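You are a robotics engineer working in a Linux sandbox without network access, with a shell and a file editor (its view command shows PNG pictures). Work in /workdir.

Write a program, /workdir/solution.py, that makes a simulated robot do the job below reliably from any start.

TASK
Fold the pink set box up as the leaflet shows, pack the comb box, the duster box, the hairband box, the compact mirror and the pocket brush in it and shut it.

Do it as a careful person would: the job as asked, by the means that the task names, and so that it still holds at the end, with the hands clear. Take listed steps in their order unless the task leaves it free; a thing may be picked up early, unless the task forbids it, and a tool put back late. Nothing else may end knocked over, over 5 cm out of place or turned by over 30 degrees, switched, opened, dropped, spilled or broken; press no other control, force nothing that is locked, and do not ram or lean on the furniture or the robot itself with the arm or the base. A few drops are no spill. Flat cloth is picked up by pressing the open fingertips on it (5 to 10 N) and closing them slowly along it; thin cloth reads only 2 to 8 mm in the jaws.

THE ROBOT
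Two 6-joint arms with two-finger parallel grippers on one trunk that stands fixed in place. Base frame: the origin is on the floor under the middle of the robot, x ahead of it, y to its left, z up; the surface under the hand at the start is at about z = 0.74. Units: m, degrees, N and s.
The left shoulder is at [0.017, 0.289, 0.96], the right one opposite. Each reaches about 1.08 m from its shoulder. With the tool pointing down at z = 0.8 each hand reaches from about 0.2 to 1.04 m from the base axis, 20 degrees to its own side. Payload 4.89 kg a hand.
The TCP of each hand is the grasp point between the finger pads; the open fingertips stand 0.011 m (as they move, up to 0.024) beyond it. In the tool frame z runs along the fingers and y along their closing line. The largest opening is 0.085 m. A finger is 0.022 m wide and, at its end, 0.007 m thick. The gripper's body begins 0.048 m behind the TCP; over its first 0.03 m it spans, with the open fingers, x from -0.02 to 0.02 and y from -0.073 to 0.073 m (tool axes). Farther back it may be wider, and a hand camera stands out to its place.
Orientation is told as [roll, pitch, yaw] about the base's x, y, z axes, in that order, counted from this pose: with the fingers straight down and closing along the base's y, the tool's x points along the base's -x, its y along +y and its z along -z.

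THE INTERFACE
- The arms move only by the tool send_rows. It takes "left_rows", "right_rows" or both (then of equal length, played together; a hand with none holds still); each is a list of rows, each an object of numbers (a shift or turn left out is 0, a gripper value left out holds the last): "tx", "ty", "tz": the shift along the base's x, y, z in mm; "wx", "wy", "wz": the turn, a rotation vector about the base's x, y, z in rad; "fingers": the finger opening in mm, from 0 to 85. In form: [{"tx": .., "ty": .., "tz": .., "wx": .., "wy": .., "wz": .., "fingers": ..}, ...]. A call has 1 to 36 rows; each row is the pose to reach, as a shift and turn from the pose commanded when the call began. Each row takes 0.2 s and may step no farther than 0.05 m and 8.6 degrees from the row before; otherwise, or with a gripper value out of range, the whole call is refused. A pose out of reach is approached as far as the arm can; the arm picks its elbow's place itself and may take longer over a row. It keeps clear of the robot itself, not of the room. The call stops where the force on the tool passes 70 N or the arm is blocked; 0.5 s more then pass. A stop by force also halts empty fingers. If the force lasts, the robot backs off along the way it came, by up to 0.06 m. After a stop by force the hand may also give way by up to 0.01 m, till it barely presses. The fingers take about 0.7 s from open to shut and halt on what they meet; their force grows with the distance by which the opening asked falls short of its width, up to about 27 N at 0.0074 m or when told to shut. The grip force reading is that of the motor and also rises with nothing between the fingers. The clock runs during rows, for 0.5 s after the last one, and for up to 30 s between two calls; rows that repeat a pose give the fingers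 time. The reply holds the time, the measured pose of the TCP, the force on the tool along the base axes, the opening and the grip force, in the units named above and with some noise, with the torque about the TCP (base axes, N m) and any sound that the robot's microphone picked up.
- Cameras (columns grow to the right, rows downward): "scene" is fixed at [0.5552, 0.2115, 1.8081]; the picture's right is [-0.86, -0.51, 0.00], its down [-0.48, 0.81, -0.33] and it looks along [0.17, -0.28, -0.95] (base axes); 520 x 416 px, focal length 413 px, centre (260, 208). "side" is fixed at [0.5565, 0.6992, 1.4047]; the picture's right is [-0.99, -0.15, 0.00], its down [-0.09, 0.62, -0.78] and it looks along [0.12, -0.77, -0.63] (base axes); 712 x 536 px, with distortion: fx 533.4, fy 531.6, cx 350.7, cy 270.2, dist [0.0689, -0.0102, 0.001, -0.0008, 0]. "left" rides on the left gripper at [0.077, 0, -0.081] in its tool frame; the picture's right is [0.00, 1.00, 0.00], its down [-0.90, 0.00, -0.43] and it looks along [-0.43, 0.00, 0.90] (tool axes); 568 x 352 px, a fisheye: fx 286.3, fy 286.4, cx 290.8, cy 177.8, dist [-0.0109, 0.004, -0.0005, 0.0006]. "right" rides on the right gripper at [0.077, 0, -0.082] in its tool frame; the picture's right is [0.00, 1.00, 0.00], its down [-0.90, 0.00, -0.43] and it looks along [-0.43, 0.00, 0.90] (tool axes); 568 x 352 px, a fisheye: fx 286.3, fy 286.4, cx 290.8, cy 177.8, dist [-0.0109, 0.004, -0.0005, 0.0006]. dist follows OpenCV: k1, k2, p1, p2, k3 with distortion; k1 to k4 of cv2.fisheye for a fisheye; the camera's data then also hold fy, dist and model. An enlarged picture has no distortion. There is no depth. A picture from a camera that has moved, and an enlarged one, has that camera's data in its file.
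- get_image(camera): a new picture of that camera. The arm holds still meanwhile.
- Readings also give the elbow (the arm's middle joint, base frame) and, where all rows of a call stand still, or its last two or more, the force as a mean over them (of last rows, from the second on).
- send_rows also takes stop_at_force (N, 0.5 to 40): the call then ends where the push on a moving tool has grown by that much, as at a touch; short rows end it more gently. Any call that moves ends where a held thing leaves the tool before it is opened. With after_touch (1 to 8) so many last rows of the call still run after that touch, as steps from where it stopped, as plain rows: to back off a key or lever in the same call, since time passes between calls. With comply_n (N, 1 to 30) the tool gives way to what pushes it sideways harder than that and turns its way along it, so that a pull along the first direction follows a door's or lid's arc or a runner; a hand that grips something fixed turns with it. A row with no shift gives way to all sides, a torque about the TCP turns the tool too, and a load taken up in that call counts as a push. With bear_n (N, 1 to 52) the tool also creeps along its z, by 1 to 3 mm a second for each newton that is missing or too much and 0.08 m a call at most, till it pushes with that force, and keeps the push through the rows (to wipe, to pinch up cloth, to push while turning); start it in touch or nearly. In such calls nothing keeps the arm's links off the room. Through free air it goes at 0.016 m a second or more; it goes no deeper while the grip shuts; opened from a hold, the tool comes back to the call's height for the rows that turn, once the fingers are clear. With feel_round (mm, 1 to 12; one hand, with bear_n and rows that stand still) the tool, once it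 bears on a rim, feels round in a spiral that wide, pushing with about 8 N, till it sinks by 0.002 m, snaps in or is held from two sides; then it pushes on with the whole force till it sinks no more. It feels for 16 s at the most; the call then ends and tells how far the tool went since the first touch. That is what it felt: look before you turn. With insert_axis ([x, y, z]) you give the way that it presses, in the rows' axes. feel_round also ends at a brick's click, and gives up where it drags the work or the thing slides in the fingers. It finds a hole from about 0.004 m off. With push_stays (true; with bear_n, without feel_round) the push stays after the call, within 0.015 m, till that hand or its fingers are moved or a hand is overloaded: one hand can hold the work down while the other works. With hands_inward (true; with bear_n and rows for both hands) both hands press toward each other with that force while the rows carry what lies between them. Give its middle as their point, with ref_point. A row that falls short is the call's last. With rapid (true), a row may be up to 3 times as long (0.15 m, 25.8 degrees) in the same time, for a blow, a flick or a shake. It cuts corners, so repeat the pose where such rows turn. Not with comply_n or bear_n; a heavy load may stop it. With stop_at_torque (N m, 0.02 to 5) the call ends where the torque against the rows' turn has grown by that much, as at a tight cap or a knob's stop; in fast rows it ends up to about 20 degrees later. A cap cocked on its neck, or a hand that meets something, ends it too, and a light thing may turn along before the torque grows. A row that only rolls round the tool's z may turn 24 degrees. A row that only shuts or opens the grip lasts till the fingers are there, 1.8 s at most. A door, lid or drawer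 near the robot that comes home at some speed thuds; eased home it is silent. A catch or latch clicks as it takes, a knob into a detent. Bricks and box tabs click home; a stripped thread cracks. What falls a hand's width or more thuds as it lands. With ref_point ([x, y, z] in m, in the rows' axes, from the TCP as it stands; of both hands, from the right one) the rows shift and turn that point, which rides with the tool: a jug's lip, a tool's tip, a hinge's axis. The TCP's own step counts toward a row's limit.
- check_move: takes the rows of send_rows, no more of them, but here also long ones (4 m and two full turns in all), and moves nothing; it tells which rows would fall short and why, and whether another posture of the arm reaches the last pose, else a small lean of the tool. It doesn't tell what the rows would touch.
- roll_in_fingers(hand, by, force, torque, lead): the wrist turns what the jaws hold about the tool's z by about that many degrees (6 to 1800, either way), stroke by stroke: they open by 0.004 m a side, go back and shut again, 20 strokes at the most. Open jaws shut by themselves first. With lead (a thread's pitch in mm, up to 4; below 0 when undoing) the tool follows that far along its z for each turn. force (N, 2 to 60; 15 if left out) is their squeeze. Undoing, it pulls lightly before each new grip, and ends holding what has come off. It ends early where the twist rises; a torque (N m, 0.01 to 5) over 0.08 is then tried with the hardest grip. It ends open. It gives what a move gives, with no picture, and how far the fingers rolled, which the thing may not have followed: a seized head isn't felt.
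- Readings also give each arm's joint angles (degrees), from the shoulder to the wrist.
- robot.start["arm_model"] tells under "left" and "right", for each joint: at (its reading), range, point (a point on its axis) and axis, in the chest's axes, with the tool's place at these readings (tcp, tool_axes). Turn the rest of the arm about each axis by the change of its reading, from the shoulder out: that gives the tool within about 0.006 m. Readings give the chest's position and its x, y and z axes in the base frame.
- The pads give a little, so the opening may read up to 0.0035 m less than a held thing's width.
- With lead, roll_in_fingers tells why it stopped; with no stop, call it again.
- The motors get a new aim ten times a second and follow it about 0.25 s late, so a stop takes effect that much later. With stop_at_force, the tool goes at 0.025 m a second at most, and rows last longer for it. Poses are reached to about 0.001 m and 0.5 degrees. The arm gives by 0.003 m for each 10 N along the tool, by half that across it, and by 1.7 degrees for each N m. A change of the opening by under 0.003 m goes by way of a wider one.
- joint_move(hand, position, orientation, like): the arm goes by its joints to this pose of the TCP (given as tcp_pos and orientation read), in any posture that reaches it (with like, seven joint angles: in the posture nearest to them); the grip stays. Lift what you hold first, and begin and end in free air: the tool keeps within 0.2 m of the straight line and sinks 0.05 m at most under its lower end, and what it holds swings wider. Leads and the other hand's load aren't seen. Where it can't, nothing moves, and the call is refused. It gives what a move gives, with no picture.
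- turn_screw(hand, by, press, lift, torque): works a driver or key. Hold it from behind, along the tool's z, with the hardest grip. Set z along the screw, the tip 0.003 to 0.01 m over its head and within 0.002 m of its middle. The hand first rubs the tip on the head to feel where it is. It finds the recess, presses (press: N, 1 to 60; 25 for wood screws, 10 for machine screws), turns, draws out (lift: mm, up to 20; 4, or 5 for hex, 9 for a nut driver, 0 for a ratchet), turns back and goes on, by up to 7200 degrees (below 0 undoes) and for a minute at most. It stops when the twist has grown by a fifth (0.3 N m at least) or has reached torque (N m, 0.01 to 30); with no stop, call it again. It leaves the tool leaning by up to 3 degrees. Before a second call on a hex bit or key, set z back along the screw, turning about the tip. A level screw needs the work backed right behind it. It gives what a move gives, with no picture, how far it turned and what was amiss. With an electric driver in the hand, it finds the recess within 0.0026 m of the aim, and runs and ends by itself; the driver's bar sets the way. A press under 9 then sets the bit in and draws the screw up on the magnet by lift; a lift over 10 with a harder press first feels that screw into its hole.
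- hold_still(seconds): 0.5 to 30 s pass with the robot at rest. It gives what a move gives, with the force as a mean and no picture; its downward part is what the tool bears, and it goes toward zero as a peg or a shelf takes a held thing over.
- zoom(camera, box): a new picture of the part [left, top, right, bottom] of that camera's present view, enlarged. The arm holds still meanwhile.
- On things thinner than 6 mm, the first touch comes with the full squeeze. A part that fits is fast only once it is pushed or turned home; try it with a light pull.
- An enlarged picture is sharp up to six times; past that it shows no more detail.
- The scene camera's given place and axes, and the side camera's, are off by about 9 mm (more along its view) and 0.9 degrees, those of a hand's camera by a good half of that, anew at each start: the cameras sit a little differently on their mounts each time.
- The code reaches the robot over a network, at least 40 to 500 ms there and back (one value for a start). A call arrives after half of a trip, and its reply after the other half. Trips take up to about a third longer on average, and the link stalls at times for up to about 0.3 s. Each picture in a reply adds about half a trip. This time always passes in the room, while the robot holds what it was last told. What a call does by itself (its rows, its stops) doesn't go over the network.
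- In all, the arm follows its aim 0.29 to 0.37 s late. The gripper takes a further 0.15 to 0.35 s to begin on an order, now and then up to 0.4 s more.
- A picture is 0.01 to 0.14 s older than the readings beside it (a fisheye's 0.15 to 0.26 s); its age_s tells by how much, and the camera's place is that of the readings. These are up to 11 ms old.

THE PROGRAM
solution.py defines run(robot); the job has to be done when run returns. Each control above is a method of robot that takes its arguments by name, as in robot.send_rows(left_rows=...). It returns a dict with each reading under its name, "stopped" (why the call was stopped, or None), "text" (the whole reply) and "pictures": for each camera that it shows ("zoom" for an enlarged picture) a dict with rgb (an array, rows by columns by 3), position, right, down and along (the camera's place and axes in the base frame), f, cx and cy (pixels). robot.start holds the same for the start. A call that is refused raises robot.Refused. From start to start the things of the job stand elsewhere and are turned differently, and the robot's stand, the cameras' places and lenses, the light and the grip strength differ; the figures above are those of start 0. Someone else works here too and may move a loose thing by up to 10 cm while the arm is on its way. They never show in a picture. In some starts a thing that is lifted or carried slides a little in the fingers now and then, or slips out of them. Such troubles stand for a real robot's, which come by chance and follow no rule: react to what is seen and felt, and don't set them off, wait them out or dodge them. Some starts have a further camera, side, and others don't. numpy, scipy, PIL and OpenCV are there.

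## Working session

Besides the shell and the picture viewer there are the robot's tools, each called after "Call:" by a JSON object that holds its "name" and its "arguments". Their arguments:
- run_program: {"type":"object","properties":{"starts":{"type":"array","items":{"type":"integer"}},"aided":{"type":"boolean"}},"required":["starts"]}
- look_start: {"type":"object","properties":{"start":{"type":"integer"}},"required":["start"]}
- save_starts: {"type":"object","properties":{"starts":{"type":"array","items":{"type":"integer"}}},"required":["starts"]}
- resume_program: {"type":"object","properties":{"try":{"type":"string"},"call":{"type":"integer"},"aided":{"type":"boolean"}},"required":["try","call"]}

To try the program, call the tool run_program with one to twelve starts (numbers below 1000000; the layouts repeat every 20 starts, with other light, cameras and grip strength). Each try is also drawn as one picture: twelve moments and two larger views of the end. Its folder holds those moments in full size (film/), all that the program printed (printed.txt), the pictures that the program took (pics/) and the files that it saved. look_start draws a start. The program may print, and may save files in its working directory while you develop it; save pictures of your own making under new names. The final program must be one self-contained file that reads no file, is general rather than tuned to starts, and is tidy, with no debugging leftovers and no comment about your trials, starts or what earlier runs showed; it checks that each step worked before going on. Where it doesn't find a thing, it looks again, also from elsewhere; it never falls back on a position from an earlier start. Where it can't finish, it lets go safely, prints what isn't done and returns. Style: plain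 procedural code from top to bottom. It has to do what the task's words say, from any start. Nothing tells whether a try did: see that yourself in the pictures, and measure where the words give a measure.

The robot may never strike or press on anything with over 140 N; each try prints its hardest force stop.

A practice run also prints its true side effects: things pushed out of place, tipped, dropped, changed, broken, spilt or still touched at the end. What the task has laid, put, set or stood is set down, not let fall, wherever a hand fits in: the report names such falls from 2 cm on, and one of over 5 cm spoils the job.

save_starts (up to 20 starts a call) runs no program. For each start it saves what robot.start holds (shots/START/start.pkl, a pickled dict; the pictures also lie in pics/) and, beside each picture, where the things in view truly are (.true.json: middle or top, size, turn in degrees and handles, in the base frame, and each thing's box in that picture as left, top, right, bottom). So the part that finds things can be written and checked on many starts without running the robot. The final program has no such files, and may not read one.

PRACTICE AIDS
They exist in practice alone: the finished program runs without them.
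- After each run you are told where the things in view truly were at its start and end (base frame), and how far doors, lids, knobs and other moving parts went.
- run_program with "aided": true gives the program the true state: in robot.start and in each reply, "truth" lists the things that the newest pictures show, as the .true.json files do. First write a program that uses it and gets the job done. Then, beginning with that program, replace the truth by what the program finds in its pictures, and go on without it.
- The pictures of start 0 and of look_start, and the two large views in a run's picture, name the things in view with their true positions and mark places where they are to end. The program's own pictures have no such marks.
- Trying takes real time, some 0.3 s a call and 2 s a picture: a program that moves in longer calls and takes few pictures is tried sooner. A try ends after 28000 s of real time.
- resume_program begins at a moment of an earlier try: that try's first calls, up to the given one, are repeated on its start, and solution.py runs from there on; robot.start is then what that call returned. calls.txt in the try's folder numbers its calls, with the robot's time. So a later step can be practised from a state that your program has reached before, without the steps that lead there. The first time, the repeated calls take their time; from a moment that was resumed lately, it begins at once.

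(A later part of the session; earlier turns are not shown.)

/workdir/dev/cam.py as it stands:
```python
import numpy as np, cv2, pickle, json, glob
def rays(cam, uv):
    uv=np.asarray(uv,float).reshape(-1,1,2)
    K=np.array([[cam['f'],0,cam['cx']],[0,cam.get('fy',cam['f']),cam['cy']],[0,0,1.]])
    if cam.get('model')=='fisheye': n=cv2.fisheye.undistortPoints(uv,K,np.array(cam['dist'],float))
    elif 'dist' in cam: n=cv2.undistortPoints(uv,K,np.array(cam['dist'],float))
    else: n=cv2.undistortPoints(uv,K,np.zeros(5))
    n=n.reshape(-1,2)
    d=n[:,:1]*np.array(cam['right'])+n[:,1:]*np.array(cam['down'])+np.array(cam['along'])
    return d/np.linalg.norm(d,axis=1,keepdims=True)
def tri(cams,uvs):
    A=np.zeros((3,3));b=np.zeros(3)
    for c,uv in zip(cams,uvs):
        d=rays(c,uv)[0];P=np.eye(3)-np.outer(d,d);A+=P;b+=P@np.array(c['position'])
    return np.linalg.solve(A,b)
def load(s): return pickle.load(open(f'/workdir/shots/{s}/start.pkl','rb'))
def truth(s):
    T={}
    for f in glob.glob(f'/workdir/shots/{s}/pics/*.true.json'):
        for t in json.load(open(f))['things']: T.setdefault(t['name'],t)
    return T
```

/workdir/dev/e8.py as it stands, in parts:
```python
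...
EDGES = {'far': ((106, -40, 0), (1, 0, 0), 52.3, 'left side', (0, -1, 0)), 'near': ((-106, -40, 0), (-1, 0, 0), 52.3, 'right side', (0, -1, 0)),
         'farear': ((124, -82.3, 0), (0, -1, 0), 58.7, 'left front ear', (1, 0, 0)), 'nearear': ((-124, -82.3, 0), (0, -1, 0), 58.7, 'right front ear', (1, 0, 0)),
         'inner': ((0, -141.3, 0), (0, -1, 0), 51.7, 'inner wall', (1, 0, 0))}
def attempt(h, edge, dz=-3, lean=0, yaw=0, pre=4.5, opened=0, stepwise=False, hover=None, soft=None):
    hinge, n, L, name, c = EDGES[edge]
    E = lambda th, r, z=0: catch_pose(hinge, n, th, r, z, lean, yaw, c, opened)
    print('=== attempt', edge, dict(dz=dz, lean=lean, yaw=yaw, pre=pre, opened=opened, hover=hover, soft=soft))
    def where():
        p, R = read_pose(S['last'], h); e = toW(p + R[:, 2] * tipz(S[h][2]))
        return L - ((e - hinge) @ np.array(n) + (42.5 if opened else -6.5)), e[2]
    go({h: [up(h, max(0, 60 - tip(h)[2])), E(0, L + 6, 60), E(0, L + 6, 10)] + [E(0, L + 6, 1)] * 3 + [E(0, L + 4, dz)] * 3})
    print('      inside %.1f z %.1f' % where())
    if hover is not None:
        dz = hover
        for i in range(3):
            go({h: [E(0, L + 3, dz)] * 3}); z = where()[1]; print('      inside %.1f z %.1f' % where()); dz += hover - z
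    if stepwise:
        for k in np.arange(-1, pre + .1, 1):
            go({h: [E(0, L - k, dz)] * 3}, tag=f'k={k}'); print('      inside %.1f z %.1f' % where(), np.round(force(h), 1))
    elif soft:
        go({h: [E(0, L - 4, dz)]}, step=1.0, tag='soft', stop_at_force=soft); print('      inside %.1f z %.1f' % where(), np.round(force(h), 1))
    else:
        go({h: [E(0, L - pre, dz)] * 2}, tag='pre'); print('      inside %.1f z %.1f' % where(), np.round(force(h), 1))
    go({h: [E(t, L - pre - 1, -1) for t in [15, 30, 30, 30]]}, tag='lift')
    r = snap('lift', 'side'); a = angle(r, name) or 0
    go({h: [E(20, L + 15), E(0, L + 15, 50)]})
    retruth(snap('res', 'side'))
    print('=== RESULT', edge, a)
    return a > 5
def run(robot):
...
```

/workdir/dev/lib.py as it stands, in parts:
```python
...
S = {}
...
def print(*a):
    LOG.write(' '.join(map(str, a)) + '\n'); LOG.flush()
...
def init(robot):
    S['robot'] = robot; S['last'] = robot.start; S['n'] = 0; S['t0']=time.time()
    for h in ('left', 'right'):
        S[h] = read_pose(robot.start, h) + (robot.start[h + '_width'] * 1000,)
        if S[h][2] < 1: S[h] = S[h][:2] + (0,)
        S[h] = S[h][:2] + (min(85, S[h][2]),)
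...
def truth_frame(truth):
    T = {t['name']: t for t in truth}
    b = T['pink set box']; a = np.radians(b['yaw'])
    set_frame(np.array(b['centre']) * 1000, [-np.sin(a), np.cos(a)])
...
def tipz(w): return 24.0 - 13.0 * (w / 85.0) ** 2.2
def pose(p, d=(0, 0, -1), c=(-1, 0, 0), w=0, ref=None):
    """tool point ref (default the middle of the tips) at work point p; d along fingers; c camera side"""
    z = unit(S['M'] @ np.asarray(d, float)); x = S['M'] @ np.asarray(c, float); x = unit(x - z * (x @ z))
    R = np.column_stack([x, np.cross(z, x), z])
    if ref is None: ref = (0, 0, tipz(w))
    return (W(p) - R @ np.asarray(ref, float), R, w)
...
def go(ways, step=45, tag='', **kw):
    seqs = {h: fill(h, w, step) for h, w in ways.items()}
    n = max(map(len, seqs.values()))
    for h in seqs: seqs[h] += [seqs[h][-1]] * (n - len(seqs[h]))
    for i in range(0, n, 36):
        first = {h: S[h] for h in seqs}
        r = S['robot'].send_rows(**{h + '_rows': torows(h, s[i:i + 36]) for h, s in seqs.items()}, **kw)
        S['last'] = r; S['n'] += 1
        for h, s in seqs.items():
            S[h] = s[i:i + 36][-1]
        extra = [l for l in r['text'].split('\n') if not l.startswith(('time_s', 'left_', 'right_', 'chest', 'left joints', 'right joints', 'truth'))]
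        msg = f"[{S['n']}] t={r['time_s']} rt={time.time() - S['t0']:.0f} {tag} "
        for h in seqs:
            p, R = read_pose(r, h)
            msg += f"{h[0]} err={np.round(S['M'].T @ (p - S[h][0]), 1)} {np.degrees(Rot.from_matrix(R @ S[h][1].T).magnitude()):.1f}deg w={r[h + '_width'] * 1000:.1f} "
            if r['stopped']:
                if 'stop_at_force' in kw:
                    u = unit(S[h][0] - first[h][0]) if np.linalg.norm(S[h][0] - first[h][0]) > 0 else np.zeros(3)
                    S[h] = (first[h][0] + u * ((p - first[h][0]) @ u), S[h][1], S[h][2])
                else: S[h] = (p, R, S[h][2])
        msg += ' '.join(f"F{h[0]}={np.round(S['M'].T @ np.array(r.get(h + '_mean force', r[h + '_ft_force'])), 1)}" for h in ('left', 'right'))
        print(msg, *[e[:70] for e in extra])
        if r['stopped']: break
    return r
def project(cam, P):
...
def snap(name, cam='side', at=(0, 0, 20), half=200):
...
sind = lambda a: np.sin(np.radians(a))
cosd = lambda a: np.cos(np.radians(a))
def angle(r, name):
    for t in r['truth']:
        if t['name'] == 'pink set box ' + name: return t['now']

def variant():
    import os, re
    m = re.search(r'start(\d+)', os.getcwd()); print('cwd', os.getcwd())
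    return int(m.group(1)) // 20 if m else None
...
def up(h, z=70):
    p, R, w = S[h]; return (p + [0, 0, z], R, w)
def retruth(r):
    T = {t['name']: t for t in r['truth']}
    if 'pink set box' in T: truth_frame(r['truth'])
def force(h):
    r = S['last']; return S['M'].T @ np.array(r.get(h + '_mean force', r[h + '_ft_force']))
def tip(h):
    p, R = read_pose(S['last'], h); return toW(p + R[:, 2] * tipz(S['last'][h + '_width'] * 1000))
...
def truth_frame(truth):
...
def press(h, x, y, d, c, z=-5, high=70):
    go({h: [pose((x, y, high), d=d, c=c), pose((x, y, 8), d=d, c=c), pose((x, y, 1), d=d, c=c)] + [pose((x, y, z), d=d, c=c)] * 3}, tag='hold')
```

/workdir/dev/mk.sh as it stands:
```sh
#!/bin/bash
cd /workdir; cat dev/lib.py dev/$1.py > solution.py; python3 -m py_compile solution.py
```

```bash
cd /workdir; for s in 11 31; do grep -E "===|inside" runs/011_start$s/log.txt | cut -c1-110; done; grep -E "===|inside" runs/011_start91/log.txt | cut -c1-110; cat dev/e6.py
```

```text
=== attempt near {'dz': -3, 'lean': 0, 'yaw': 0, 'pre': 5, 'opened': 0, 'hover': None, 'soft': None}
      inside -5.7 z -0.1
      inside -2.7 z -0.2 [-4.2  0.   5.8]
      inside -1.1 z -0.2 [-3.7  0.5  5.9]
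      inside 0.0 z -0.1 [-3.9 -0.7  6. ]
      inside 0.1 z -0.1 [-5.8 -0.9  8.7]
      inside 0.9 z -0.1 [-8.  -1.2  8.8]
      inside 1.0 z -0.1 [-7.7 -1.4  8.8]
      inside 1.3 z -0.1 [-10.7   0.8  10. ]
=== RESULT near 26.0
=== attempt farear {'dz': -3, 'lean': 0, 'yaw': 0, 'pre': 5, 'opened': 0, 'hover': None, 'soft': None}
      inside 20.2 z 60.7
      inside 24.0 z 60.3 [ 0.1  0.3 -0.2]
      inside 24.1 z 60.6 [-0.2 -0.1  0.3]
      inside 25.0 z 60.1 [-0.2  0.1  0.1]
      inside 26.0 z 60.8 [-0.2 -0.   0.3]
      inside 27.4 z 59.9 [-0.2  0.5 -0.1]
      inside 28.4 z 60.0 [0.2 0.2 0.2]
      inside 28.4 z 60.0 [ 0.3 -0.3 -0.1]
=== RESULT farear 0
=== attempt inner {'dz': -3, 'lean': 0, 'yaw': 0, 'pre': 5, 'opened': 0, 'hover': None, 'soft': None}
      inside 61.8 z 113.8
      inside 65.9 z 114.0 [-0.1  0.1  0.1]
      inside 67.1 z 114.2 [-0.   0.1 -0. ]
      inside 67.2 z 113.6 [-0.2  0.1  0.1]
      inside 68.4 z 113.8 [-0.2  0.  -0.2]
      inside 69.5 z 113.2 [-0.1  0.1  0.1]
      inside 69.7 z 113.8 [ 0.2 -0.2  0.4]
      inside 71.5 z 113.4 [0.  0.  0.1]
=== RESULT inner 0
=== attempt far {'dz': -3, 'lean': 0, 'yaw': 0, 'pre': 3, 'opened': 0, 'hover': 0.3, 'soft': None}
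      inside -5.9 z -0.1
      inside -3.2 z 0.1
      inside -2.9 z 0.5
      inside -2.9 z 0.4
      inside -1.0 z 0.7 [-0.2 -0.1  0.2]
      inside 0.2 z 0.4 [-0.  -0.1  0. ]
      inside 0.8 z 0.8 [-0.   0.2  0.2]
      inside 2.1 z 1.3 [ 0.7 -0.5  2.3]
      inside 2.8 z 1.3 [1.2 0.4 2.4]
=== RESULT far 0.1
=== attempt far {'dz': -3, 'lean': 0, 'yaw': 0, 'pre': 1.5, 'opened': 0, 'hover': 0.2, 'soft': None}
      inside -5.1 z -0.3
      inside -3.4 z 1.2
      inside -3.2 z 0.2
      inside -3.2 z 0.3
      inside 1.8 z 1.0 [0.7 1.5 1.4]
=== RESULT far 0.1
=== attempt far {'dz': -3, 'lean': 0, 'yaw': 0, 'pre': 1.5, 'opened': 0, 'hover': 0.2, 'soft': 2}
      inside -5.5 z 0.0
      inside -3.7 z 0.2
      inside -3.7 z 0.2
      inside -3.7 z 0.2
      inside 2.2 z 1.4 [-1.2 -1.6  2.4]
=== RESULT far 0
=== attempt farear {'dz': -3, 'lean': 0, 'yaw': 0, 'pre': 4.5, 'opened': 0, 'hover': None, 'soft': None}
      inside 18.9 z 62.4
      inside 27.8 z 62.3 [ 0.2 -0.3  0.5]
=== RESULT farear 0
=== attempt nearear {'dz': -3, 'lean': 0, 'yaw': 0, 'pre': 4.5, 'opened': 0, 'hover': None, 'soft': None}
      inside 11.2 z 116.6
      inside 19.8 z 115.9 [ 0.3  0.1 -0.3]
=== RESULT nearear 0
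=== attempt near {'dz': -3, 'lean': 0, 'yaw': 0, 'pre': 4.5, 'opened': 0, 'hover': None, 'soft': None}
      inside 213.2 z 116.5
      inside 221.4 z 116.1 [ 0.5 -0.1  0. ]
=== RESULT near 0.1
=== attempt far {'dz': -3, 'lean': 0, 'yaw': 0, 'pre': 4.5, 'opened': 0, 'hover': None, 'soft': None}
      inside -58.3 z 174.9
      inside -49.0 z 174.5 [ 0.1 -0.3 -0.5]
=== RESULT far 0.1
=== attempt inner {'dz': -3, 'lean': 0, 'yaw': 0, 'pre': 4.5, 'opened': 0, 'hover': None, 'soft': None}
      inside 17.6 z 210.7
      inside 27.3 z 209.9 [ 0.2  0.  -0.3]
=== RESULT inner 0
def run(robot):
    init(robot); truth_frame(robot.start['truth'])
    F, B = S['F'], S['B']
    v = variant(); print('variant', v)
    opened, k, dz, ths = [(0, 3, -3, [15, 30]), (0, 5.5, -3, [15, 30]), (0, 4, -1.2, [15, 30]), (0, 4, -3, [7, 14, 22, 30]),
                          (1, 3, -3, [15, 30]), (1, 5.5, -3, [15, 30])][v]
    def catch(name, h, hinge, n, L, c, cam):
        if opened: E = lambda th, r, dz=0: pad_pose(hinge, n, th, r, dz, -2.5, c)
        else: E = lambda th, r, dz=0: edge_pose(hinge, n, th, r, dz, 0, c)
        go({h: [E(0, L + 7, 70), E(0, L + 7, 10)] + [E(0, L + 7, 0)] * 3 + [E(0, L + 4, -1), E(0, L + 1, dz)] + [E(0, L - k, dz)] * 3}, tag=name + ' push')
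        go({h: [E(t, L - k, -1) for t in ths + [ths[-1]] * 6]}, tag=name + ' lift')
        go({h: [E(20, L + 15), E(0, L + 15, 70)]})
        r = snap('res', cam); retruth(r)
    dB, cB = (0, -0.2, -1), (0, 1, 0); dF, cF = (0, 0.2, -1), (0, -1, 0)
    go({F: [pose((0, -120, 70), d=dF, c=cF)], B: [pose((0, 120, 70), d=dB, c=cB)]})
    zz = -1 - v * 0.5
    go({h: [pose((0, y, 8), d=d, c=c), pose((0, y, 1), d=d, c=c)] + [pose((0, y, zz), d=d, c=c)] * 3 for h, y, d, c in ((F, -120, dF, cF), (B, 120, dB, cB))}, tag='press')
    go({h: [pose((-35, y, zz), d=d, c=c)] * 3 for h, y, d, c in ((F, -120, dF, cF), (B, 120, dB, cB))}, step=10, tag='drag')
    go({F: [up(F)], B: [up(B)]})
    retruth(snap('dragged', 'scene', half=None))
    press(B, 0, 65, dB, cB)
    catch('near', F, (-106, -40, 0), (-1, 0, 0), 52.3, cF, B)
    catch('far', F, (106, -40, 0), (1, 0, 0), 52.3, cF, B)
    catch('inner', F, (20, -139, 0), (0, -1, 0), 54, (-1, 0, 0), B)
    go({B: [up(B), pose((-100, 260, 100), c=cB)]})
    press(F, 0, 160, dF, cF)
    catch('nwing', B, (-102.5, 245, 0), (-1, 0, 0), 45.5, cB, F)
    catch('fwing', B, (102.5, 245, 0), (1, 0, 0), 45.5, cB, F)
    catch('flap', B, (20, 298.6, 0), (0, 1, 0), 45, (-1, 0, 0), F)
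    go({F: [up(F, 150)], B: [up(B, 150)]})
```

```bash
cd /workdir && grep -E "===|inside" runs/011_start51/log.txt runs/011_start71/log.txt -h | cut -c1-100; grep -n -m3 "short" runs/011_start91/log.txt | cut -c1-400; python3 - <<'E'
import sys; sys.path.insert(0,'dev')
from cam import *
d=load(0)
import pprint
for h in ('left','right'):
    print(h); pprint.pprint(d['arm_model'][h],width=160,compact=True)
print([ (s,load(s)['chest position'], load(s)['chest axes'][0]) for s in (1,2,3,9)])
E
```

```text
=== attempt far {'dz': -3, 'lean': 0, 'yaw': 10, 'pre': 4.5, 'opened': 0, 'hover': None, 'soft': Non
      inside -6.6 z -0.1
      inside 2.0 z 1.2 [3.6 0.6 6.3]
=== RESULT far 0.1
=== attempt far {'dz': -3, 'lean': 0, 'yaw': -25, 'pre': 4.5, 'opened': 0, 'hover': None, 'soft': No
      inside -8.2 z -0.1
      inside -0.1 z 1.2 [3.8 0.2 7.2]
=== RESULT far 0.1
=== attempt far {'dz': -3, 'lean': 0, 'yaw': 45, 'pre': 4.5, 'opened': 0, 'hover': None, 'soft': Non
      inside -8.5 z -0.1
      inside -0.8 z 1.4 [2.4 0.2 5.8]
=== RESULT far 0.1
=== attempt far {'dz': -3, 'lean': -2.5, 'yaw': -10, 'pre': 4.5, 'opened': 1, 'hover': None, 'soft':
      inside -7.0 z 1.6
      inside 0.1 z 2.4 [ 3.3 -0.3  5.9]
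=== RESULT far 0.1
=== attempt far {'dz': -3, 'lean': -2.5, 'yaw': 30, 'pre': 4.5, 'opened': 1, 'hover': None, 'soft': 
      inside -14.5 z 1.5
      inside -6.5 z 2.9 [2.2 0.4 5.7]
=== RESULT far 0.1
=== attempt far {'dz': -3, 'lean': 4, 'yaw': 0, 'pre': 4.5, 'opened': 0, 'hover': None, 'soft': None
      inside -6.6 z 0.1
      inside 2.1 z 0.7 [ 1.5 -0.4  6.7]
=== RESULT far 0.1
=== attempt far {'dz': -3, 'lean': 10, 'yaw': 0, 'pre': 4.5, 'opened': 0, 'hover': None, 'soft': Non
      inside -7.4 z 0.5
      inside 1.9 z 1.7 [4.3 0.8 6.2]
=== RESULT far 0.1
=== attempt far {'dz': -3, 'lean': -6, 'yaw': 0, 'pre': 4.5, 'opened': 1, 'hover': None, 'soft': Non
      inside -6.1 z 4.3
      inside 2.5 z 5.3 [4.3 1.3 6.6]
=== RESULT far 0.1
=== attempt far {'dz': -3, 'lean': -12, 'yaw': 0, 'pre': 4.5, 'opened': 1, 'hover': None, 'soft': No
      inside -6.0 z 8.9
      inside 2.8 z 9.9 [5.  0.2 6.7]
=== RESULT far 0.1
=== attempt far {'dz': -3, 'lean': -5, 'yaw': 0, 'pre': 4.5, 'opened': 0, 'hover': None, 'soft': Non
      inside -5.7 z 0.2
      inside 3.3 z 0.9 [4.1 0.5 6.7]
=== RESULT far 0.1
left
{'at': [18.08, 10.71, 0.0, 94.88, 105.62, 89.99, 18.09],
 'axis': [[0.0, 0.0, -1.0], [0.3103, 0.9506, 0.0], [0.0, 0.0, 0.0], [0.3103, 0.9506, 0.0], [-0.3103, -0.9506, 0.0], [0.9506, -0.3103, 0.0003],
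          [-0.0003, 0.0003, 1.0]],
 'point': [[0.06, 0.42, 0.0], [0.0172, 0.2888, 0.0], [0.0172, 0.2888, 0.0], [0.1329, 0.3888, 0.4176], [0.4919, 0.2717, 0.3122], [0.4525, 0.1509, 0.3122],
           [0.5476, 0.1199, 0.2122]],
 'range': [[-170.0, 170.0], [-95.0, 112.0], [0.0, 0.0], [2.0, 164.0], [-66.0, 273.0], [-170.0, 170.0], [-175.0, 175.0]],
 'slides': [False, False, False, False, False, False, False],
 'tcp': [0.5476, 0.1198, 0.0702],
 'tool_axes': [[-1.0, -0.0002, -0.0003], [-0.0002, 1.0, -0.0003], [0.0003, -0.0003, -1.0]]}
right
{'at': [-14.08, 17.24, 0.0, 94.82, 112.07, 90.01, -14.08],
 'axis': [[0.0, 0.0, 1.0], [0.2433, 0.9699, 0.0], [0.0, 0.0, 0.0], [0.2433, 0.9699, 0.0], [-0.2433, -0.9699, 0.0], [-0.9699, 0.2433, 0.0],
          [0.0, -0.0002, -1.0]],
 'point': [[0.06, -0.42, 0.0], [0.0936, -0.2862, 0.0], [0.0936, -0.2862, 0.0], [0.1839, -0.4439, 0.4059], [0.5363, -0.5323, 0.2587], [0.5672, -0.4091, 0.2587],
           [0.6642, -0.4334, 0.1587]],
 'range': [[-170.0, 170.0], [-95.0, 112.0], [0.0, 0.0], [2.0, 164.0], [-66.0, 273.0], [-170.0, 170.0], [-175.0, 175.0]],
 'slides': [False, False, False, False, False, False, False],
 'tcp': [0.6642, -0.4335, 0.0166],
 'tool_axes': [[-1.0, 0.0, 0.0], [0.0, 1.0, -0.0002], [0.0, -0.0002, -1.0]]}
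[(1, [-0.0001, -0.0001, 0.9598], [1.0, 0.0, 0.0]), (2, [0.0, 0.0002, 0.96], [1.0, 0.0, 0.0]), (3, [-0.0001, -0.0, 0.96], [1.0, 0.0, 0.0]), (9, [-0.0001, 0.0002, 0.96], [1.0, 0.0, 0.0])]
```

```bash
cd /workdir && sed -n 5,8p runs/011_start91/log.txt | cut -c1-330; python3 - <<'E'
import re
s=open('dev/e8.py').read()
s=s[:s.index('def run(robot)')]
s=s.replace("(1, 0, 0)), 'nearear'","(-1, 0, 0)), 'nearear'").replace("'right front ear', (1, 0, 0))","'right front ear', (-1, 0, 0))").replace("'inner wall', (1, 0, 0))}","'inner wall', (-1, 0, 0)),\n 'far0': ((106, 0, 0), (1, 0, 0), 52.3, 'left side', (0, 1, 0)), 'fare2': ((106, -110, 0), (1, 0, 0), 50.5, 'left side', (0, -1, 0))}")
s=s.replace("hinge, n, L, name, c = EDGES[edge]","hinge, n, L, name, c = EDGES[edge]\n    if S['B'] == 'left': name = name.replace('left', 'X').replace('right', 'left').replace('X', 'right')")
s=s.replace("np.arange(-1, pre + .1, 1)","np.arange(0, pre + .1, stepwise)")
s+='''def run(robot):
    init(robot); truth_frame(robot.start['truth']); v = variant()
    F, B = S['F'], S['B']
    dB, cB = (0, -0.2, -1), (0, 1, 0); cF = (0, -1, 0)
    go({F: [pose((120, -40, 70), c=cF)], B: [pose((0, 65, 70), d=dB, c=cB)]})
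    press(B, 0, 65, dB, cB)
    if v == 0:
        attempt(F, 'far', stepwise=1, pre=5); attempt(F, 'farear', stepwise=1, pre=5); attempt(F, 'inner', stepwise=1, pre=5); attempt(F, 'near', stepwise=1, pre=5)
    if v == 1:
        attempt(F, 'farear', stepwise=1, pre=5); attempt(F, 'nearear', stepwise=1, pre=5); attempt(F, 'inner', stepwise=1, pre=5)
    if v == 2:
        attempt(F, 'far', stepwise=0.3, pre=4.5, dz=-5); attempt(F, 'fare2', stepwise=1, pre=5, dz=-5)
'''
open('dev/e9.py','w').write(s)
E
dev/mk.sh e9
```

```text
[3] t=8.7 rt=16  l err=[-1.2 23.  65.4] 19.8deg w=0.0 Fl=[ 0.1 -0.   0.3] Fr=[-4.   3.9 18.1] left hand out of reach, approached as far as the arm can: row 10 (row 
      inside 18.9 z 62.4
[4] t=10.1 rt=19 pre l err=[-0.4 23.5 65.3] 19.8deg w=0.0 Fl=[ 0.2 -0.3  0.5] Fr=[-3.   3.5 17.8]
      inside 27.8 z 62.3 [ 0.2 -0.3  0.5]
```

Call:
{"name": "run_program", "arguments": {"starts": [4,31,51], "aided": true}}

```text
start 4: the program ran to its end; ended at 71 s after 46 calls; force stops 1, the hardest at 70 N; side effects: travel box is still touched; picture: runs/012_start4/film.png
truly, at the start (base frame, m): pink set box middle [0.636, -0.21, 0.741], turned 10.0 degrees; comb box middle [0.667, -0.562, 0.748], turned -31.0 degrees; pink set box inside top [0.636, -0.209, 0.742], turned 10.0 degrees; duster box middle [0.737, -0.457, 0.753], turned -18.0 degrees; hairband box middle [0.576, -0.483, 0.751], turned 5.0 degrees; compact mirror middle [0.693, 0.347, 0.748], turned -156.0 degrees; pocket brush middle [0.637, 0.248, 0.752], turned -168.0 degrees; pink set box left front ear middle [0.525, -0.343, 0.741], turned to -0.0 degrees (shut 90.0, open 0.0); pink set box lid flap middle [0.58, 0.106, 0.741], turned to 0.0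 degrees (shut 90.0, open 0.0); pink set box inner wall middle [0.665, -0.374, 0.741], turned to -0.0 degrees (shut 90.0, open 0.0); pink set box wall top middle [0.66, -0.347, 0.741], turned to -0.0 degrees (shut 90.0, open 0.0); pink set box lid middle [0.598, 0.004, 0.741], turned to 0.0 degrees (shut 90.0, open 0.0); pink set box front wall middle [0.655, -0.319, 0.741], turned to -0.0 degrees (shut 90.0, open 0.0); pink set box left side middle [0.506, -0.233, 0.741], turned to 0.0 degrees (shut 90.0, open 0.0); pink set box left lid wing middle [0.476, -0.013, 0.741], turned to 0.0 degrees (shut 90.0, open 0.0); pink set box right lid wing middle [0.719, 0.029, 0.741], turned to 0.0 degrees (shut 90.0, open 0.0)
truly, at the end (base frame, m): pink set box middle [0.637, -0.21, 0.741], turned 10.0 degrees; comb box middle [0.667, -0.562, 0.748], turned -31.0 degrees; pink set box inside top [0.637, -0.208, 0.742], turned 10.0 degrees; duster box middle [0.737, -0.457, 0.753], turned -18.0 degrees; hairband box middle [0.576, -0.483, 0.751], turned 5.0 degrees; compact mirror middle [0.693, 0.347, 0.748], turned -156.0 degrees; pocket brush middle [0.637, 0.248, 0.752], turned -168.0 degrees; pink set box back wall middle [0.617, -0.101, 0.741], turned to 0.1 degrees (shut 90.0, open 0.0); pink set box left side middle [0.507, -0.234, 0.741], turned to 0.0 degrees (shut 90.0, open 0.0); pink set box left front ear middle [0.528, -0.343, 0.741], turned to 0.1 degrees (shut 90.0, open 0.0); pink set box right back ear middle [0.746, -0.077, 0.744], turned to 0.1 degrees (shut 90.0, open 0.0); pink set box left back ear middle [0.487, -0.125, 0.741], turned to 0.1 degrees (shut 90.0, open 0.0); pink set box lid middle [0.597, 0.005, 0.741], turned to -0.1 degrees (shut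 90.0, open 0.0); pink set box right side middle [0.767, -0.186, 0.744], turned to 7.5 degrees (shut 90.0, open 0.0); pink set box front wall middle [0.657, -0.318, 0.741], turned to 0.0 degrees (shut 90.0, open 0.0); pink set box right lid wing middle [0.718, 0.031, 0.741], turned to 0.0 degrees (shut 90.0, open 0.0)
truly, parts that move: pink set box left front ear turns from 90 (shut) to 0 (open) degrees: -0 at the start, -0 to 0.1 on the way, 0.1 at the end; pink set box lid flap turns from 90 (shut) to 0 (open) degrees: 0 at the start, 0 to 0 on the way, 0 at the end; pink set box inner wall turns from 90 (shut) to 0 (open) degrees: -0 at the start, -0 to -0 on the way, -0 at the end; pink set box wall top turns from 90 (shut) to 0 (open) degrees: -0 at the start, -0 to -0 on the way, -0 at the end; pink set box lid turns from 90 (shut) to 0 (open) degrees: 0 at the start, -0.1 to 0 on the way, -0.1 at the end; pink set box front wall turns from 90 (shut) to 0 (open) degrees: -0 at the start, -0 to -0 on the way, 0 at the end; pink set box left side turns from 90 (shut) to 0 (open) degrees: 0 at the start, 0 to 0.1 on the way, 0 at the end; pink set box left lid wing turns from 90 (shut) to 0 (open) degrees: 0 at the start, 0 to 0 on the way, 0 at the end

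start 31: the program ran to its end; ended at 56 s after 35 calls; force stops 0; side effects: travel box is still touched; picture: runs/012_start31/film.png
truly, at the start (base frame, m): pink set box middle [0.679, 0.159, 0.741], turned 162.0 degrees; comb box middle [0.719, -0.364, 0.748], turned 169.0 degrees; pink set box inside top [0.679, 0.158, 0.742], turned 162.0 degrees; duster box middle [0.506, -0.296, 0.753], turned 103.0 degrees; hairband box middle [0.805, -0.23, 0.751], turned -42.0 degrees; compact mirror middle [0.568, 0.443, 0.748], turned 58.0 degrees; pocket brush middle [0.7, 0.472, 0.752], turned -32.0 degrees; pink set box lid flap middle [0.578, -0.145, 0.741], turned to 0.0 degrees (shut 90.0, open 0.0); pink set box inner wall middle [0.732, 0.318, 0.741], turned to -0.0 degrees (shut 90.0, open 0.0); pink set box left lid wing middle [0.726, -0.09, 0.741], turned to 0.0 degrees (shut 90.0, open 0.0); pink set box wall top middle [0.723, 0.291, 0.741], turned to -0.0 degrees (shut 90.0, open 0.0); pink set box lid middle [0.61, -0.047, 0.741], turned to 0.0 degrees (shut 90.0, open 0.0); pink set box front wall middle [0.714, 0.264, 0.741], turned to -0.0 degrees (shut 90.0, open 0.0); pink set box right front ear middle [0.59, 0.307, 0.741], turned to -0.0 degrees (shut 90.0, open 0.0); pink set box right side middle [0.554, 0.201, 0.741], turned to 0.0 degrees (shut 90.0, open 0.0); pink set box right lid wing middle [0.492, -0.012, 0.741], turned to 0.0 degrees (shut 90.0, open 0.0)
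truly, at the end (base frame, m): pink set box middle [0.68, 0.159, 0.741], turned 162.0 degrees; comb box middle [0.719, -0.364, 0.748], turned 169.0 degrees; pink set box inside top [0.679, 0.158, 0.742], turned 162.0 degrees; duster box middle [0.506, -0.296, 0.753], turned 103.0 degrees; hairband box middle [0.805, -0.23, 0.751], turned -42.0 degrees; compact mirror middle [0.568, 0.443, 0.748], turned 58.0 degrees; pocket brush middle [0.7, 0.472, 0.752], turned -32.0 degrees; pink set box back wall middle [0.645, 0.054, 0.741], turned to 0.1 degrees (shut 90.0, open 0.0); pink set box inner wall middle [0.732, 0.318, 0.741], turned to -0.0 degrees (shut 90.0, open 0.0); pink set box wall top middle [0.724, 0.291, 0.741], turned to -0.0 degrees (shut 90.0, open 0.0); pink set box front wall middle [0.715, 0.264, 0.741], turned to -0.0 degrees (shut 90.0, open 0.0); pink set box right back ear middle [0.52, 0.096, 0.741], turned to 0.1 degrees (shut 90.0, open 0.0); pink set box left back ear middle [0.77, 0.013, 0.741], turned to 0.1 degrees (shut 90.0, open 0.0); pink set box lid middle [0.611, -0.047, 0.741], turned to -0.1 degrees (shut 90.0, open 0.0); pink set box right side middle [0.554, 0.201, 0.741], turned to 0.1 degrees (shut 90.0, open 0.0); pink set box left side middle [0.805, 0.117, 0.741], turned to 0.1 degrees (shut 90.0, open 0.0)
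truly, parts that move: pink set box lid flap turns from 90 (shut) to 0 (open) degrees: 0 at the start, 0 to 0 on the way, 0 at the end; pink set box inner wall turns from 90 (shut) to 0 (open) degrees: -0 at the start, -0 to -0 on the way, -0 at the end; pink set box left lid wing turns from 90 (shut) to 0 (open) degrees: 0 at the start, 0 to 0 on the way, 0 at the end; pink set box wall top turns from 90 (shut) to 0 (open) degrees: -0 at the start, -0 to -0 on the way, -0 at the end; pink set box lid turns from 90 (shut) to 0 (open) degrees: 0 at the start, -0.1 to 0 on the way, -0.1 at the end; pink set box front wall turns from 90 (shut) to 0 (open) degrees: -0 at the start, -0 to -0 on the way, -0 at the end; pink set box right front ear turns from 90 (shut) to 0 (open) degrees: -0 at the start, -0.1 to -0 on the way, -0 at the end; pink set box right side turns from 90 (shut) to 0 (open) degrees: 0 at the start, 0 to 0.1 on the way, 0.1 at the end

start 51: the program ran to its end; ended at 49 s after 34 calls; force stops 0; side effects: travel box is still touched; picture: runs/012_start51/film.png
truly, at the start (base frame, m): pink set box middle [0.679, 0.159, 0.741], turned 162.0 degrees; comb box middle [0.719, -0.364, 0.748], turned 169.0 degrees; pink set box inside top [0.679, 0.158, 0.742], turned 162.0 degrees; duster box middle [0.506, -0.296, 0.753], turned 103.0 degrees; hairband box middle [0.805, -0.23, 0.751], turned -42.0 degrees; compact mirror middle [0.568, 0.443, 0.748], turned 58.0 degrees; pocket brush middle [0.7, 0.472, 0.752], turned -32.0 degrees; pink set box right front ear middle [0.59, 0.307, 0.741], turned to -0.0 degrees (shut 90.0, open 0.0); pink set box inner wall middle [0.732, 0.318, 0.741], turned to -0.0 degrees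 (shut 90.0, open 0.0); pink set box wall top middle [0.723, 0.291, 0.741], turned to -0.0 degrees (shut 90.0, open 0.0); pink set box front wall middle [0.714, 0.264, 0.741], turned to -0.0 degrees (shut 90.0, open 0.0); pink set box lid flap middle [0.578, -0.145, 0.741], turned to 0.0 degrees (shut 90.0, open 0.0); pink set box right side middle [0.554, 0.201, 0.741], turned to 0.0 degrees (shut 90.0, open 0.0); pink set box left lid wing middle [0.726, -0.09, 0.741], turned to 0.0 degrees (shut 90.0, open 0.0); pink set box lid middle [0.61, -0.047, 0.741], turned to 0.0 degrees (shut 90.0, open 0.0); pink set box left front ear middle [0.84, 0.223, 0.741], turned to -0.0 degrees (shut 90.0, open 0.0)
truly, at the end (base frame, m): pink set box middle [0.677, 0.16, 0.741], turned 163.0 degrees; comb box middle [0.719, -0.364, 0.748], turned 169.0 degrees; pink set box inside top [0.677, 0.159, 0.742], turned 163.0 degrees; duster box middle [0.506, -0.296, 0.753], turned 103.0 degrees; hairband box middle [0.805, -0.23, 0.751], turned -42.0 degrees; compact mirror middle [0.568, 0.443, 0.748], turned 58.0 degrees; pocket brush middle [0.7, 0.472, 0.752], turned -32.0 degrees; pink set box back wall middle [0.644, 0.055, 0.741], turned to 0.1 degrees (shut 90.0, open 0.0); pink set box left front ear middle [0.837, 0.227, 0.742], turned to -0.1 degrees (shut 90.0, open 0.0); pink set box left side middle [0.803, 0.121, 0.742], turned to 2.7 degrees (shut 90.0, open 0.0); pink set box left back ear middle [0.77, 0.016, 0.742], turned to 0.1 degrees (shut 90.0, open 0.0); pink set box right back ear middle [0.519, 0.095, 0.741], turned to 0.1 degrees (shut 90.0, open 0.0); pink set box lid middle [0.612, -0.047, 0.741], turned to -0.1 degrees (shut 90.0, open 0.0);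 pink set box right side middle [0.551, 0.2, 0.741], turned to 0.1 degrees (shut 90.0, open 0.0); pink set box front wall middle [0.711, 0.266, 0.741], turned to 0.0 degrees (shut 90.0, open 0.0); pink set box left lid wing middle [0.728, -0.088, 0.741], turned to 0.0 degrees (shut 90.0, open 0.0)
truly, parts that move: pink set box right front ear turns from 90 (shut) to 0 (open) degrees: -0 at the start, -0 to -0 on the way, -0 at the end; pink set box inner wall turns from 90 (shut) to 0 (open) degrees: -0 at the start, -0 to -0 on the way, -0 at the end; pink set box wall top turns from 90 (shut) to 0 (open) degrees: -0 at the start, -0 to -0 on the way, 0 at the end; pink set box front wall turns from 90 (shut) to 0 (open) degrees: -0 at the start, -0 to -0 on the way, 0 at the end; pink set box lid flap turns from 90 (shut) to 0 (open) degrees: 0 at the start, 0 to 0 on the way, 0 at the end; pink set box right side turns from 90 (shut) to 0 (open) degrees: 0 at the start, 0 to 0.1 on the way, 0.1 at the end; pink set box left lid wing turns from 90 (shut) to 0 (open) degrees: 0 at the start, 0 to 0 on the way, 0 at the end; pink set box lid turns from 90 (shut) to 0 (open) degrees: 0 at the start, -0.1 to 0 on the way, -0.1 at the end
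```

```bash
cd /workdir; for s in 4 31 51; do echo START $s; grep -E "===|inside" runs/012_start$s/log.txt | cut -c1-50; done
```

```text
START 4
=== attempt far {'dz': -3, 'lean': 0, 'yaw': 0, 'p
      inside -5.5 z -0.2
      inside -1.8 z -0.1 [4.3 0.2 4.3]
      inside -1.0 z -0.2 [3.4 0.6 4.2]
      inside 0.9 z -0.1 [3.6 1.  4. ]
      inside 0.9 z -0.1 [3.6 1.3 3.8]
      inside 1.1 z -0.1 [5.2 0.4 3.3]
      inside 1.8 z 0.0 [ 8.9 -0.1  2.6]
=== RESULT far 28.3
=== attempt farear {'dz': -3, 'lean': 0, 'yaw': 0,
      inside -5.8 z -0.2
      inside -3.1 z 0.0 [-0.5 -5.2  6. ]
      inside -2.3 z -0.1 [-0.8 -6.4  7.6]
      inside -0.5 z -0.1 [-0.3 -5.6  6.1]
      inside -0.5 z -0.1 [-1.9 -6.6  5.8]
      inside -0.1 z -0.2 [-3.1 -9.5  7.6]
      inside -0.1 z -0.1 [ -1.6 -11.7   7.6]
=== RESULT farear 28.2
=== attempt inner {'dz': -3, 'lean': 0, 'yaw': 0, 
      inside -4.2 z 0.0
      inside -2.4 z -0.2 [-0.4 -5.1  5.7]
      inside -0.8 z -0.1 [-0.7 -5.2  5.8]
      inside 0.7 z -0.2 [-0.2 -4.9  6.2]
      inside 0.9 z -0.2 [ 0.1 -5.2  5.8]
      inside 3.0 z 0.4 [-0.4 -3.8  6.4]
      inside 3.4 z 1.2 [-0.5 -3.9  7. ]
=== RESULT inner 0
=== attempt near {'dz': -3, 'lean': 0, 'yaw': 0, '
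      inside -5.2 z -0.1
      inside -2.6 z -0.2 [-6.7 -0.2  9.5]
      inside 0.3 z -0.2 [-8.2  0.1 12.2]
      inside -0.0 z -0.3 [-4.1  0.5  9.4]
      inside 0.0 z -0.3 [-7.9  1.2 10.9]
      inside 0.5 z -0.3 [-9.3  0.3 11.4]
      inside 1.0 z -0.3 [-10.1  -0.5  11.1]
=== RESULT near 0
START 31
=== attempt farear {'dz': -3, 'lean': 0, 'yaw': 0,
      inside -4.1 z -0.2
      inside -1.2 z -0.1 [-0.7 -4.3  4.8]
      inside -0.2 z -0.2 [ 0.4 -3.7  4.6]
      inside 1.1 z 1.0 [ 0.8 -3.5  5.9]
      inside 1.2 z 1.0 [ 0.4 -3.2  6.2]
      inside 2.3 z 1.1 [-1.3 -3.9  6.9]
      inside 3.9 z 1.6 [-0.6 -3.3  6.6]
=== RESULT farear 0
=== attempt nearear {'dz': -3, 'lean': 0, 'yaw': 0
      inside -7.0 z -0.3
      inside -3.2 z 0.0 [-0.3 -5.5  6.4]
      inside -2.1 z -0.2 [-0.1 -5.4  6.1]
      inside -1.1 z 0.0 [ 0.3 -5.3  6.3]
      inside 0.2 z -0.1 [-0.2 -5.3  6.2]
      inside 1.4 z 0.7 [-0.4 -4.5  8.1]
      inside 3.2 z 1.1 [ 0.6 -4.4  7.6]
=== RESULT nearear 0
=== attempt inner {'dz': -3, 'lean': 0, 'yaw': 0, 
      inside -4.5 z 0.1
      inside -1.8 z -0.1 [-0.7 -4.9  5.1]
      inside -1.1 z -0.1 [-0.6 -4.7  5.7]
      inside 0.4 z -0.3 [-0.1 -4.6  5.6]
      inside 0.4 z -0.3 [ 0.2 -4.7  5.3]
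      inside 1.9 z 0.0 [ 0.2 -4.9  5.6]
      inside 3.0 z -0.2 [-0.7 -3.5  6.1]
=== RESULT inner 0
START 51
=== attempt far {'dz': -5, 'lean': 0, 'yaw': 0, 'p
      inside -5.4 z -0.2
      inside -2.0 z -0.1 [4.5 0.4 4.8]
      inside -1.6 z -0.1 [4.5 0.3 4.7]
      inside -1.2 z -0.1 [4.8 0.3 5.3]
      inside -0.9 z -0.1 [4.2 0.4 5.2]
      inside -0.8 z -0.2 [5.1 0.3 7.1]
      inside -0.0 z -0.4 [ 6.4 -0.2  7.1]
      inside 0.1 z -0.4 [5.9 0.  7. ]
      inside 0.7 z -0.1 [5.4 0.4 7.2]
      inside 0.7 z -0.1 [4.7 0.1 7.6]
      inside 0.7 z -0.1 [4.8 0.8 7.2]
      inside 0.7 z -0.1 [4.5 0.  7.4]
      inside 1.1 z -0.1 [ 6.5 -0.3  7. ]
      inside 1.1 z -0.1 [ 6.1 -0.1  7. ]
      inside 1.1 z -0.1 [ 6.4 -0.   6.5]
      inside 1.1 z -0.2 [7.3 0.3 7. ]
      inside 2.6 z 0.7 [ 5.1 -0.4  8.2]
=== RESULT far 0.1
=== attempt fare2 {'dz': -5, 'lean': 0, 'yaw': 0, 
      inside -4.6 z -0.2
      inside -1.6 z -0.2 [6.  0.9 6.2]
      inside -1.0 z -0.2 [ 6.2 -0.   6.8]
      inside -1.0 z -0.2 [6.1 0.1 6.9]
      inside 0.0 z -0.1 [6.2 0.2 7.1]
      inside 0.5 z 0.0 [ 9.2 -0.4  6.5]
      inside 0.8 z -0.1 [ 9.8 -0.4  6.3]
=== RESULT fare2 16.9
```

```bash
cd /workdir && python3 - <<'E'
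s=open('dev/lib.py').read()
s=s.replace("        if r['stopped']: break\n    return r","        if 'out of reach' in r['text']: print('!!!!!! FELL SHORT')\n        if r['stopped']: break\n    return r")
open('dev/lib.py','w').write(s)
E
cat > dev/e10.py <<'E'
UP = np.array([0, 0, 1.0])
def g2(h, name, hinge, n, L, c, dz=-2.5, over=1.5, more=3.2, top=28, rows=4, g=4.5, steps=3):
    n = np.array(n, float); hinge = np.array(hinge, float)
    if S['B'] == 'left': name = name.replace('left', 'X').replace('right', 'left').replace('X', 'right')
    w1 = L + 4; w0 = w1 + 2 * (g + over); mid = L - over - w1 / 2
    def flat(w, z):
        return pose(hinge + n * mid + UP * (0.85 + z), d=-UP * cosd(1.6) - n * sind(1.6), c=c, w=w, ref=(0, 0, tipz(w0)))
    sink = tipz(w1) - tipz(w0)
    def tilt(a, w):
        back = n * cosd(a) + UP * sind(a)
        piv = hinge + n * (mid - w1 / 2 - 6.5) + UP * (1.7 + dz - sink)
        return pose(piv + back * (w / 2 + 6.5), d=-UP * cosd(a) + n * sind(a), c=c, w=w)
    print('=== attempt', name, dz, over, more, top, rows)
    def rep(t): print('      ' + t, np.round(tip(h) - hinge, 1), 'F', np.round(force(h), 1), 'w', S['last'][h + '_width'], S['last'][h + '_gripper_force'])
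    go({h: [up(h, max(0, 70 - tip(h)[2])), flat(w0, 70), flat(w0, 10)] + [flat(w0, 2)] * 3 + [flat(w0, dz)] * 3}); rep('down')
    go({h: [flat(w0 + (w1 - w0) * (i + 1) / steps, dz) for i in range(steps)] + [flat(w1, dz)] * 3}); rep('shut')
    go({h: [tilt(top * (i + 1) / rows, w1 - (more if i else 0)) for i in range(rows)] + [tilt(top, w1 - more)] * 3}); rep('tilt')
    r = snap('lift', 'side'); a = angle(r, name)
    p, R, w = S[h]
    go({h: [(p, R, 80)] * 4 + [(p + [0, 0, 25], R, 80), flat(80, 70)]})
    r = snap('res', 'side'); retruth(r)
    print('=== RESULT', name, a, angle(r, name))
def run(robot):
    init(robot); truth_frame(robot.start['truth']); v = variant()
    F, B = S['F'], S['B']
    kw = [dict(), dict(), dict(dz=-1.2, steps=1), dict(dz=-5, rows=8)][v]
    go({B: [pose((-100, 330, 150), c=(0, 1, 0))]})
    g2(F, 'left side', (106, -20, 0), (1, 0, 0), 52.3, (0, -1, 0), **kw)
    g2(F, 'right side', (-106, -20, 0), (-1, 0, 0), 52.3, (0, -1, 0), **kw)
    g2(F, 'inner wall', (0, -141.3, 0), (0, -1, 0), 51.7, (-1, 0, 0), **kw)
    go({F: [pose((-100, -230, 150))]})
    g2(B, 'left lid wing', (102.5, 235, 0), (1, 0, 0), 45.5, (0, 1, 0), **kw)
    g2(B, 'right lid wing', (-102.5, 235, 0), (-1, 0, 0), 45.5, (0, 1, 0), **kw)
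    g2(B, 'lid flap', (0, 298.6, 0), (0, 1, 0), 45.4, (-1, 0, 0), **kw)
E
dev/mk.sh e10
```

```text
(no output)
```

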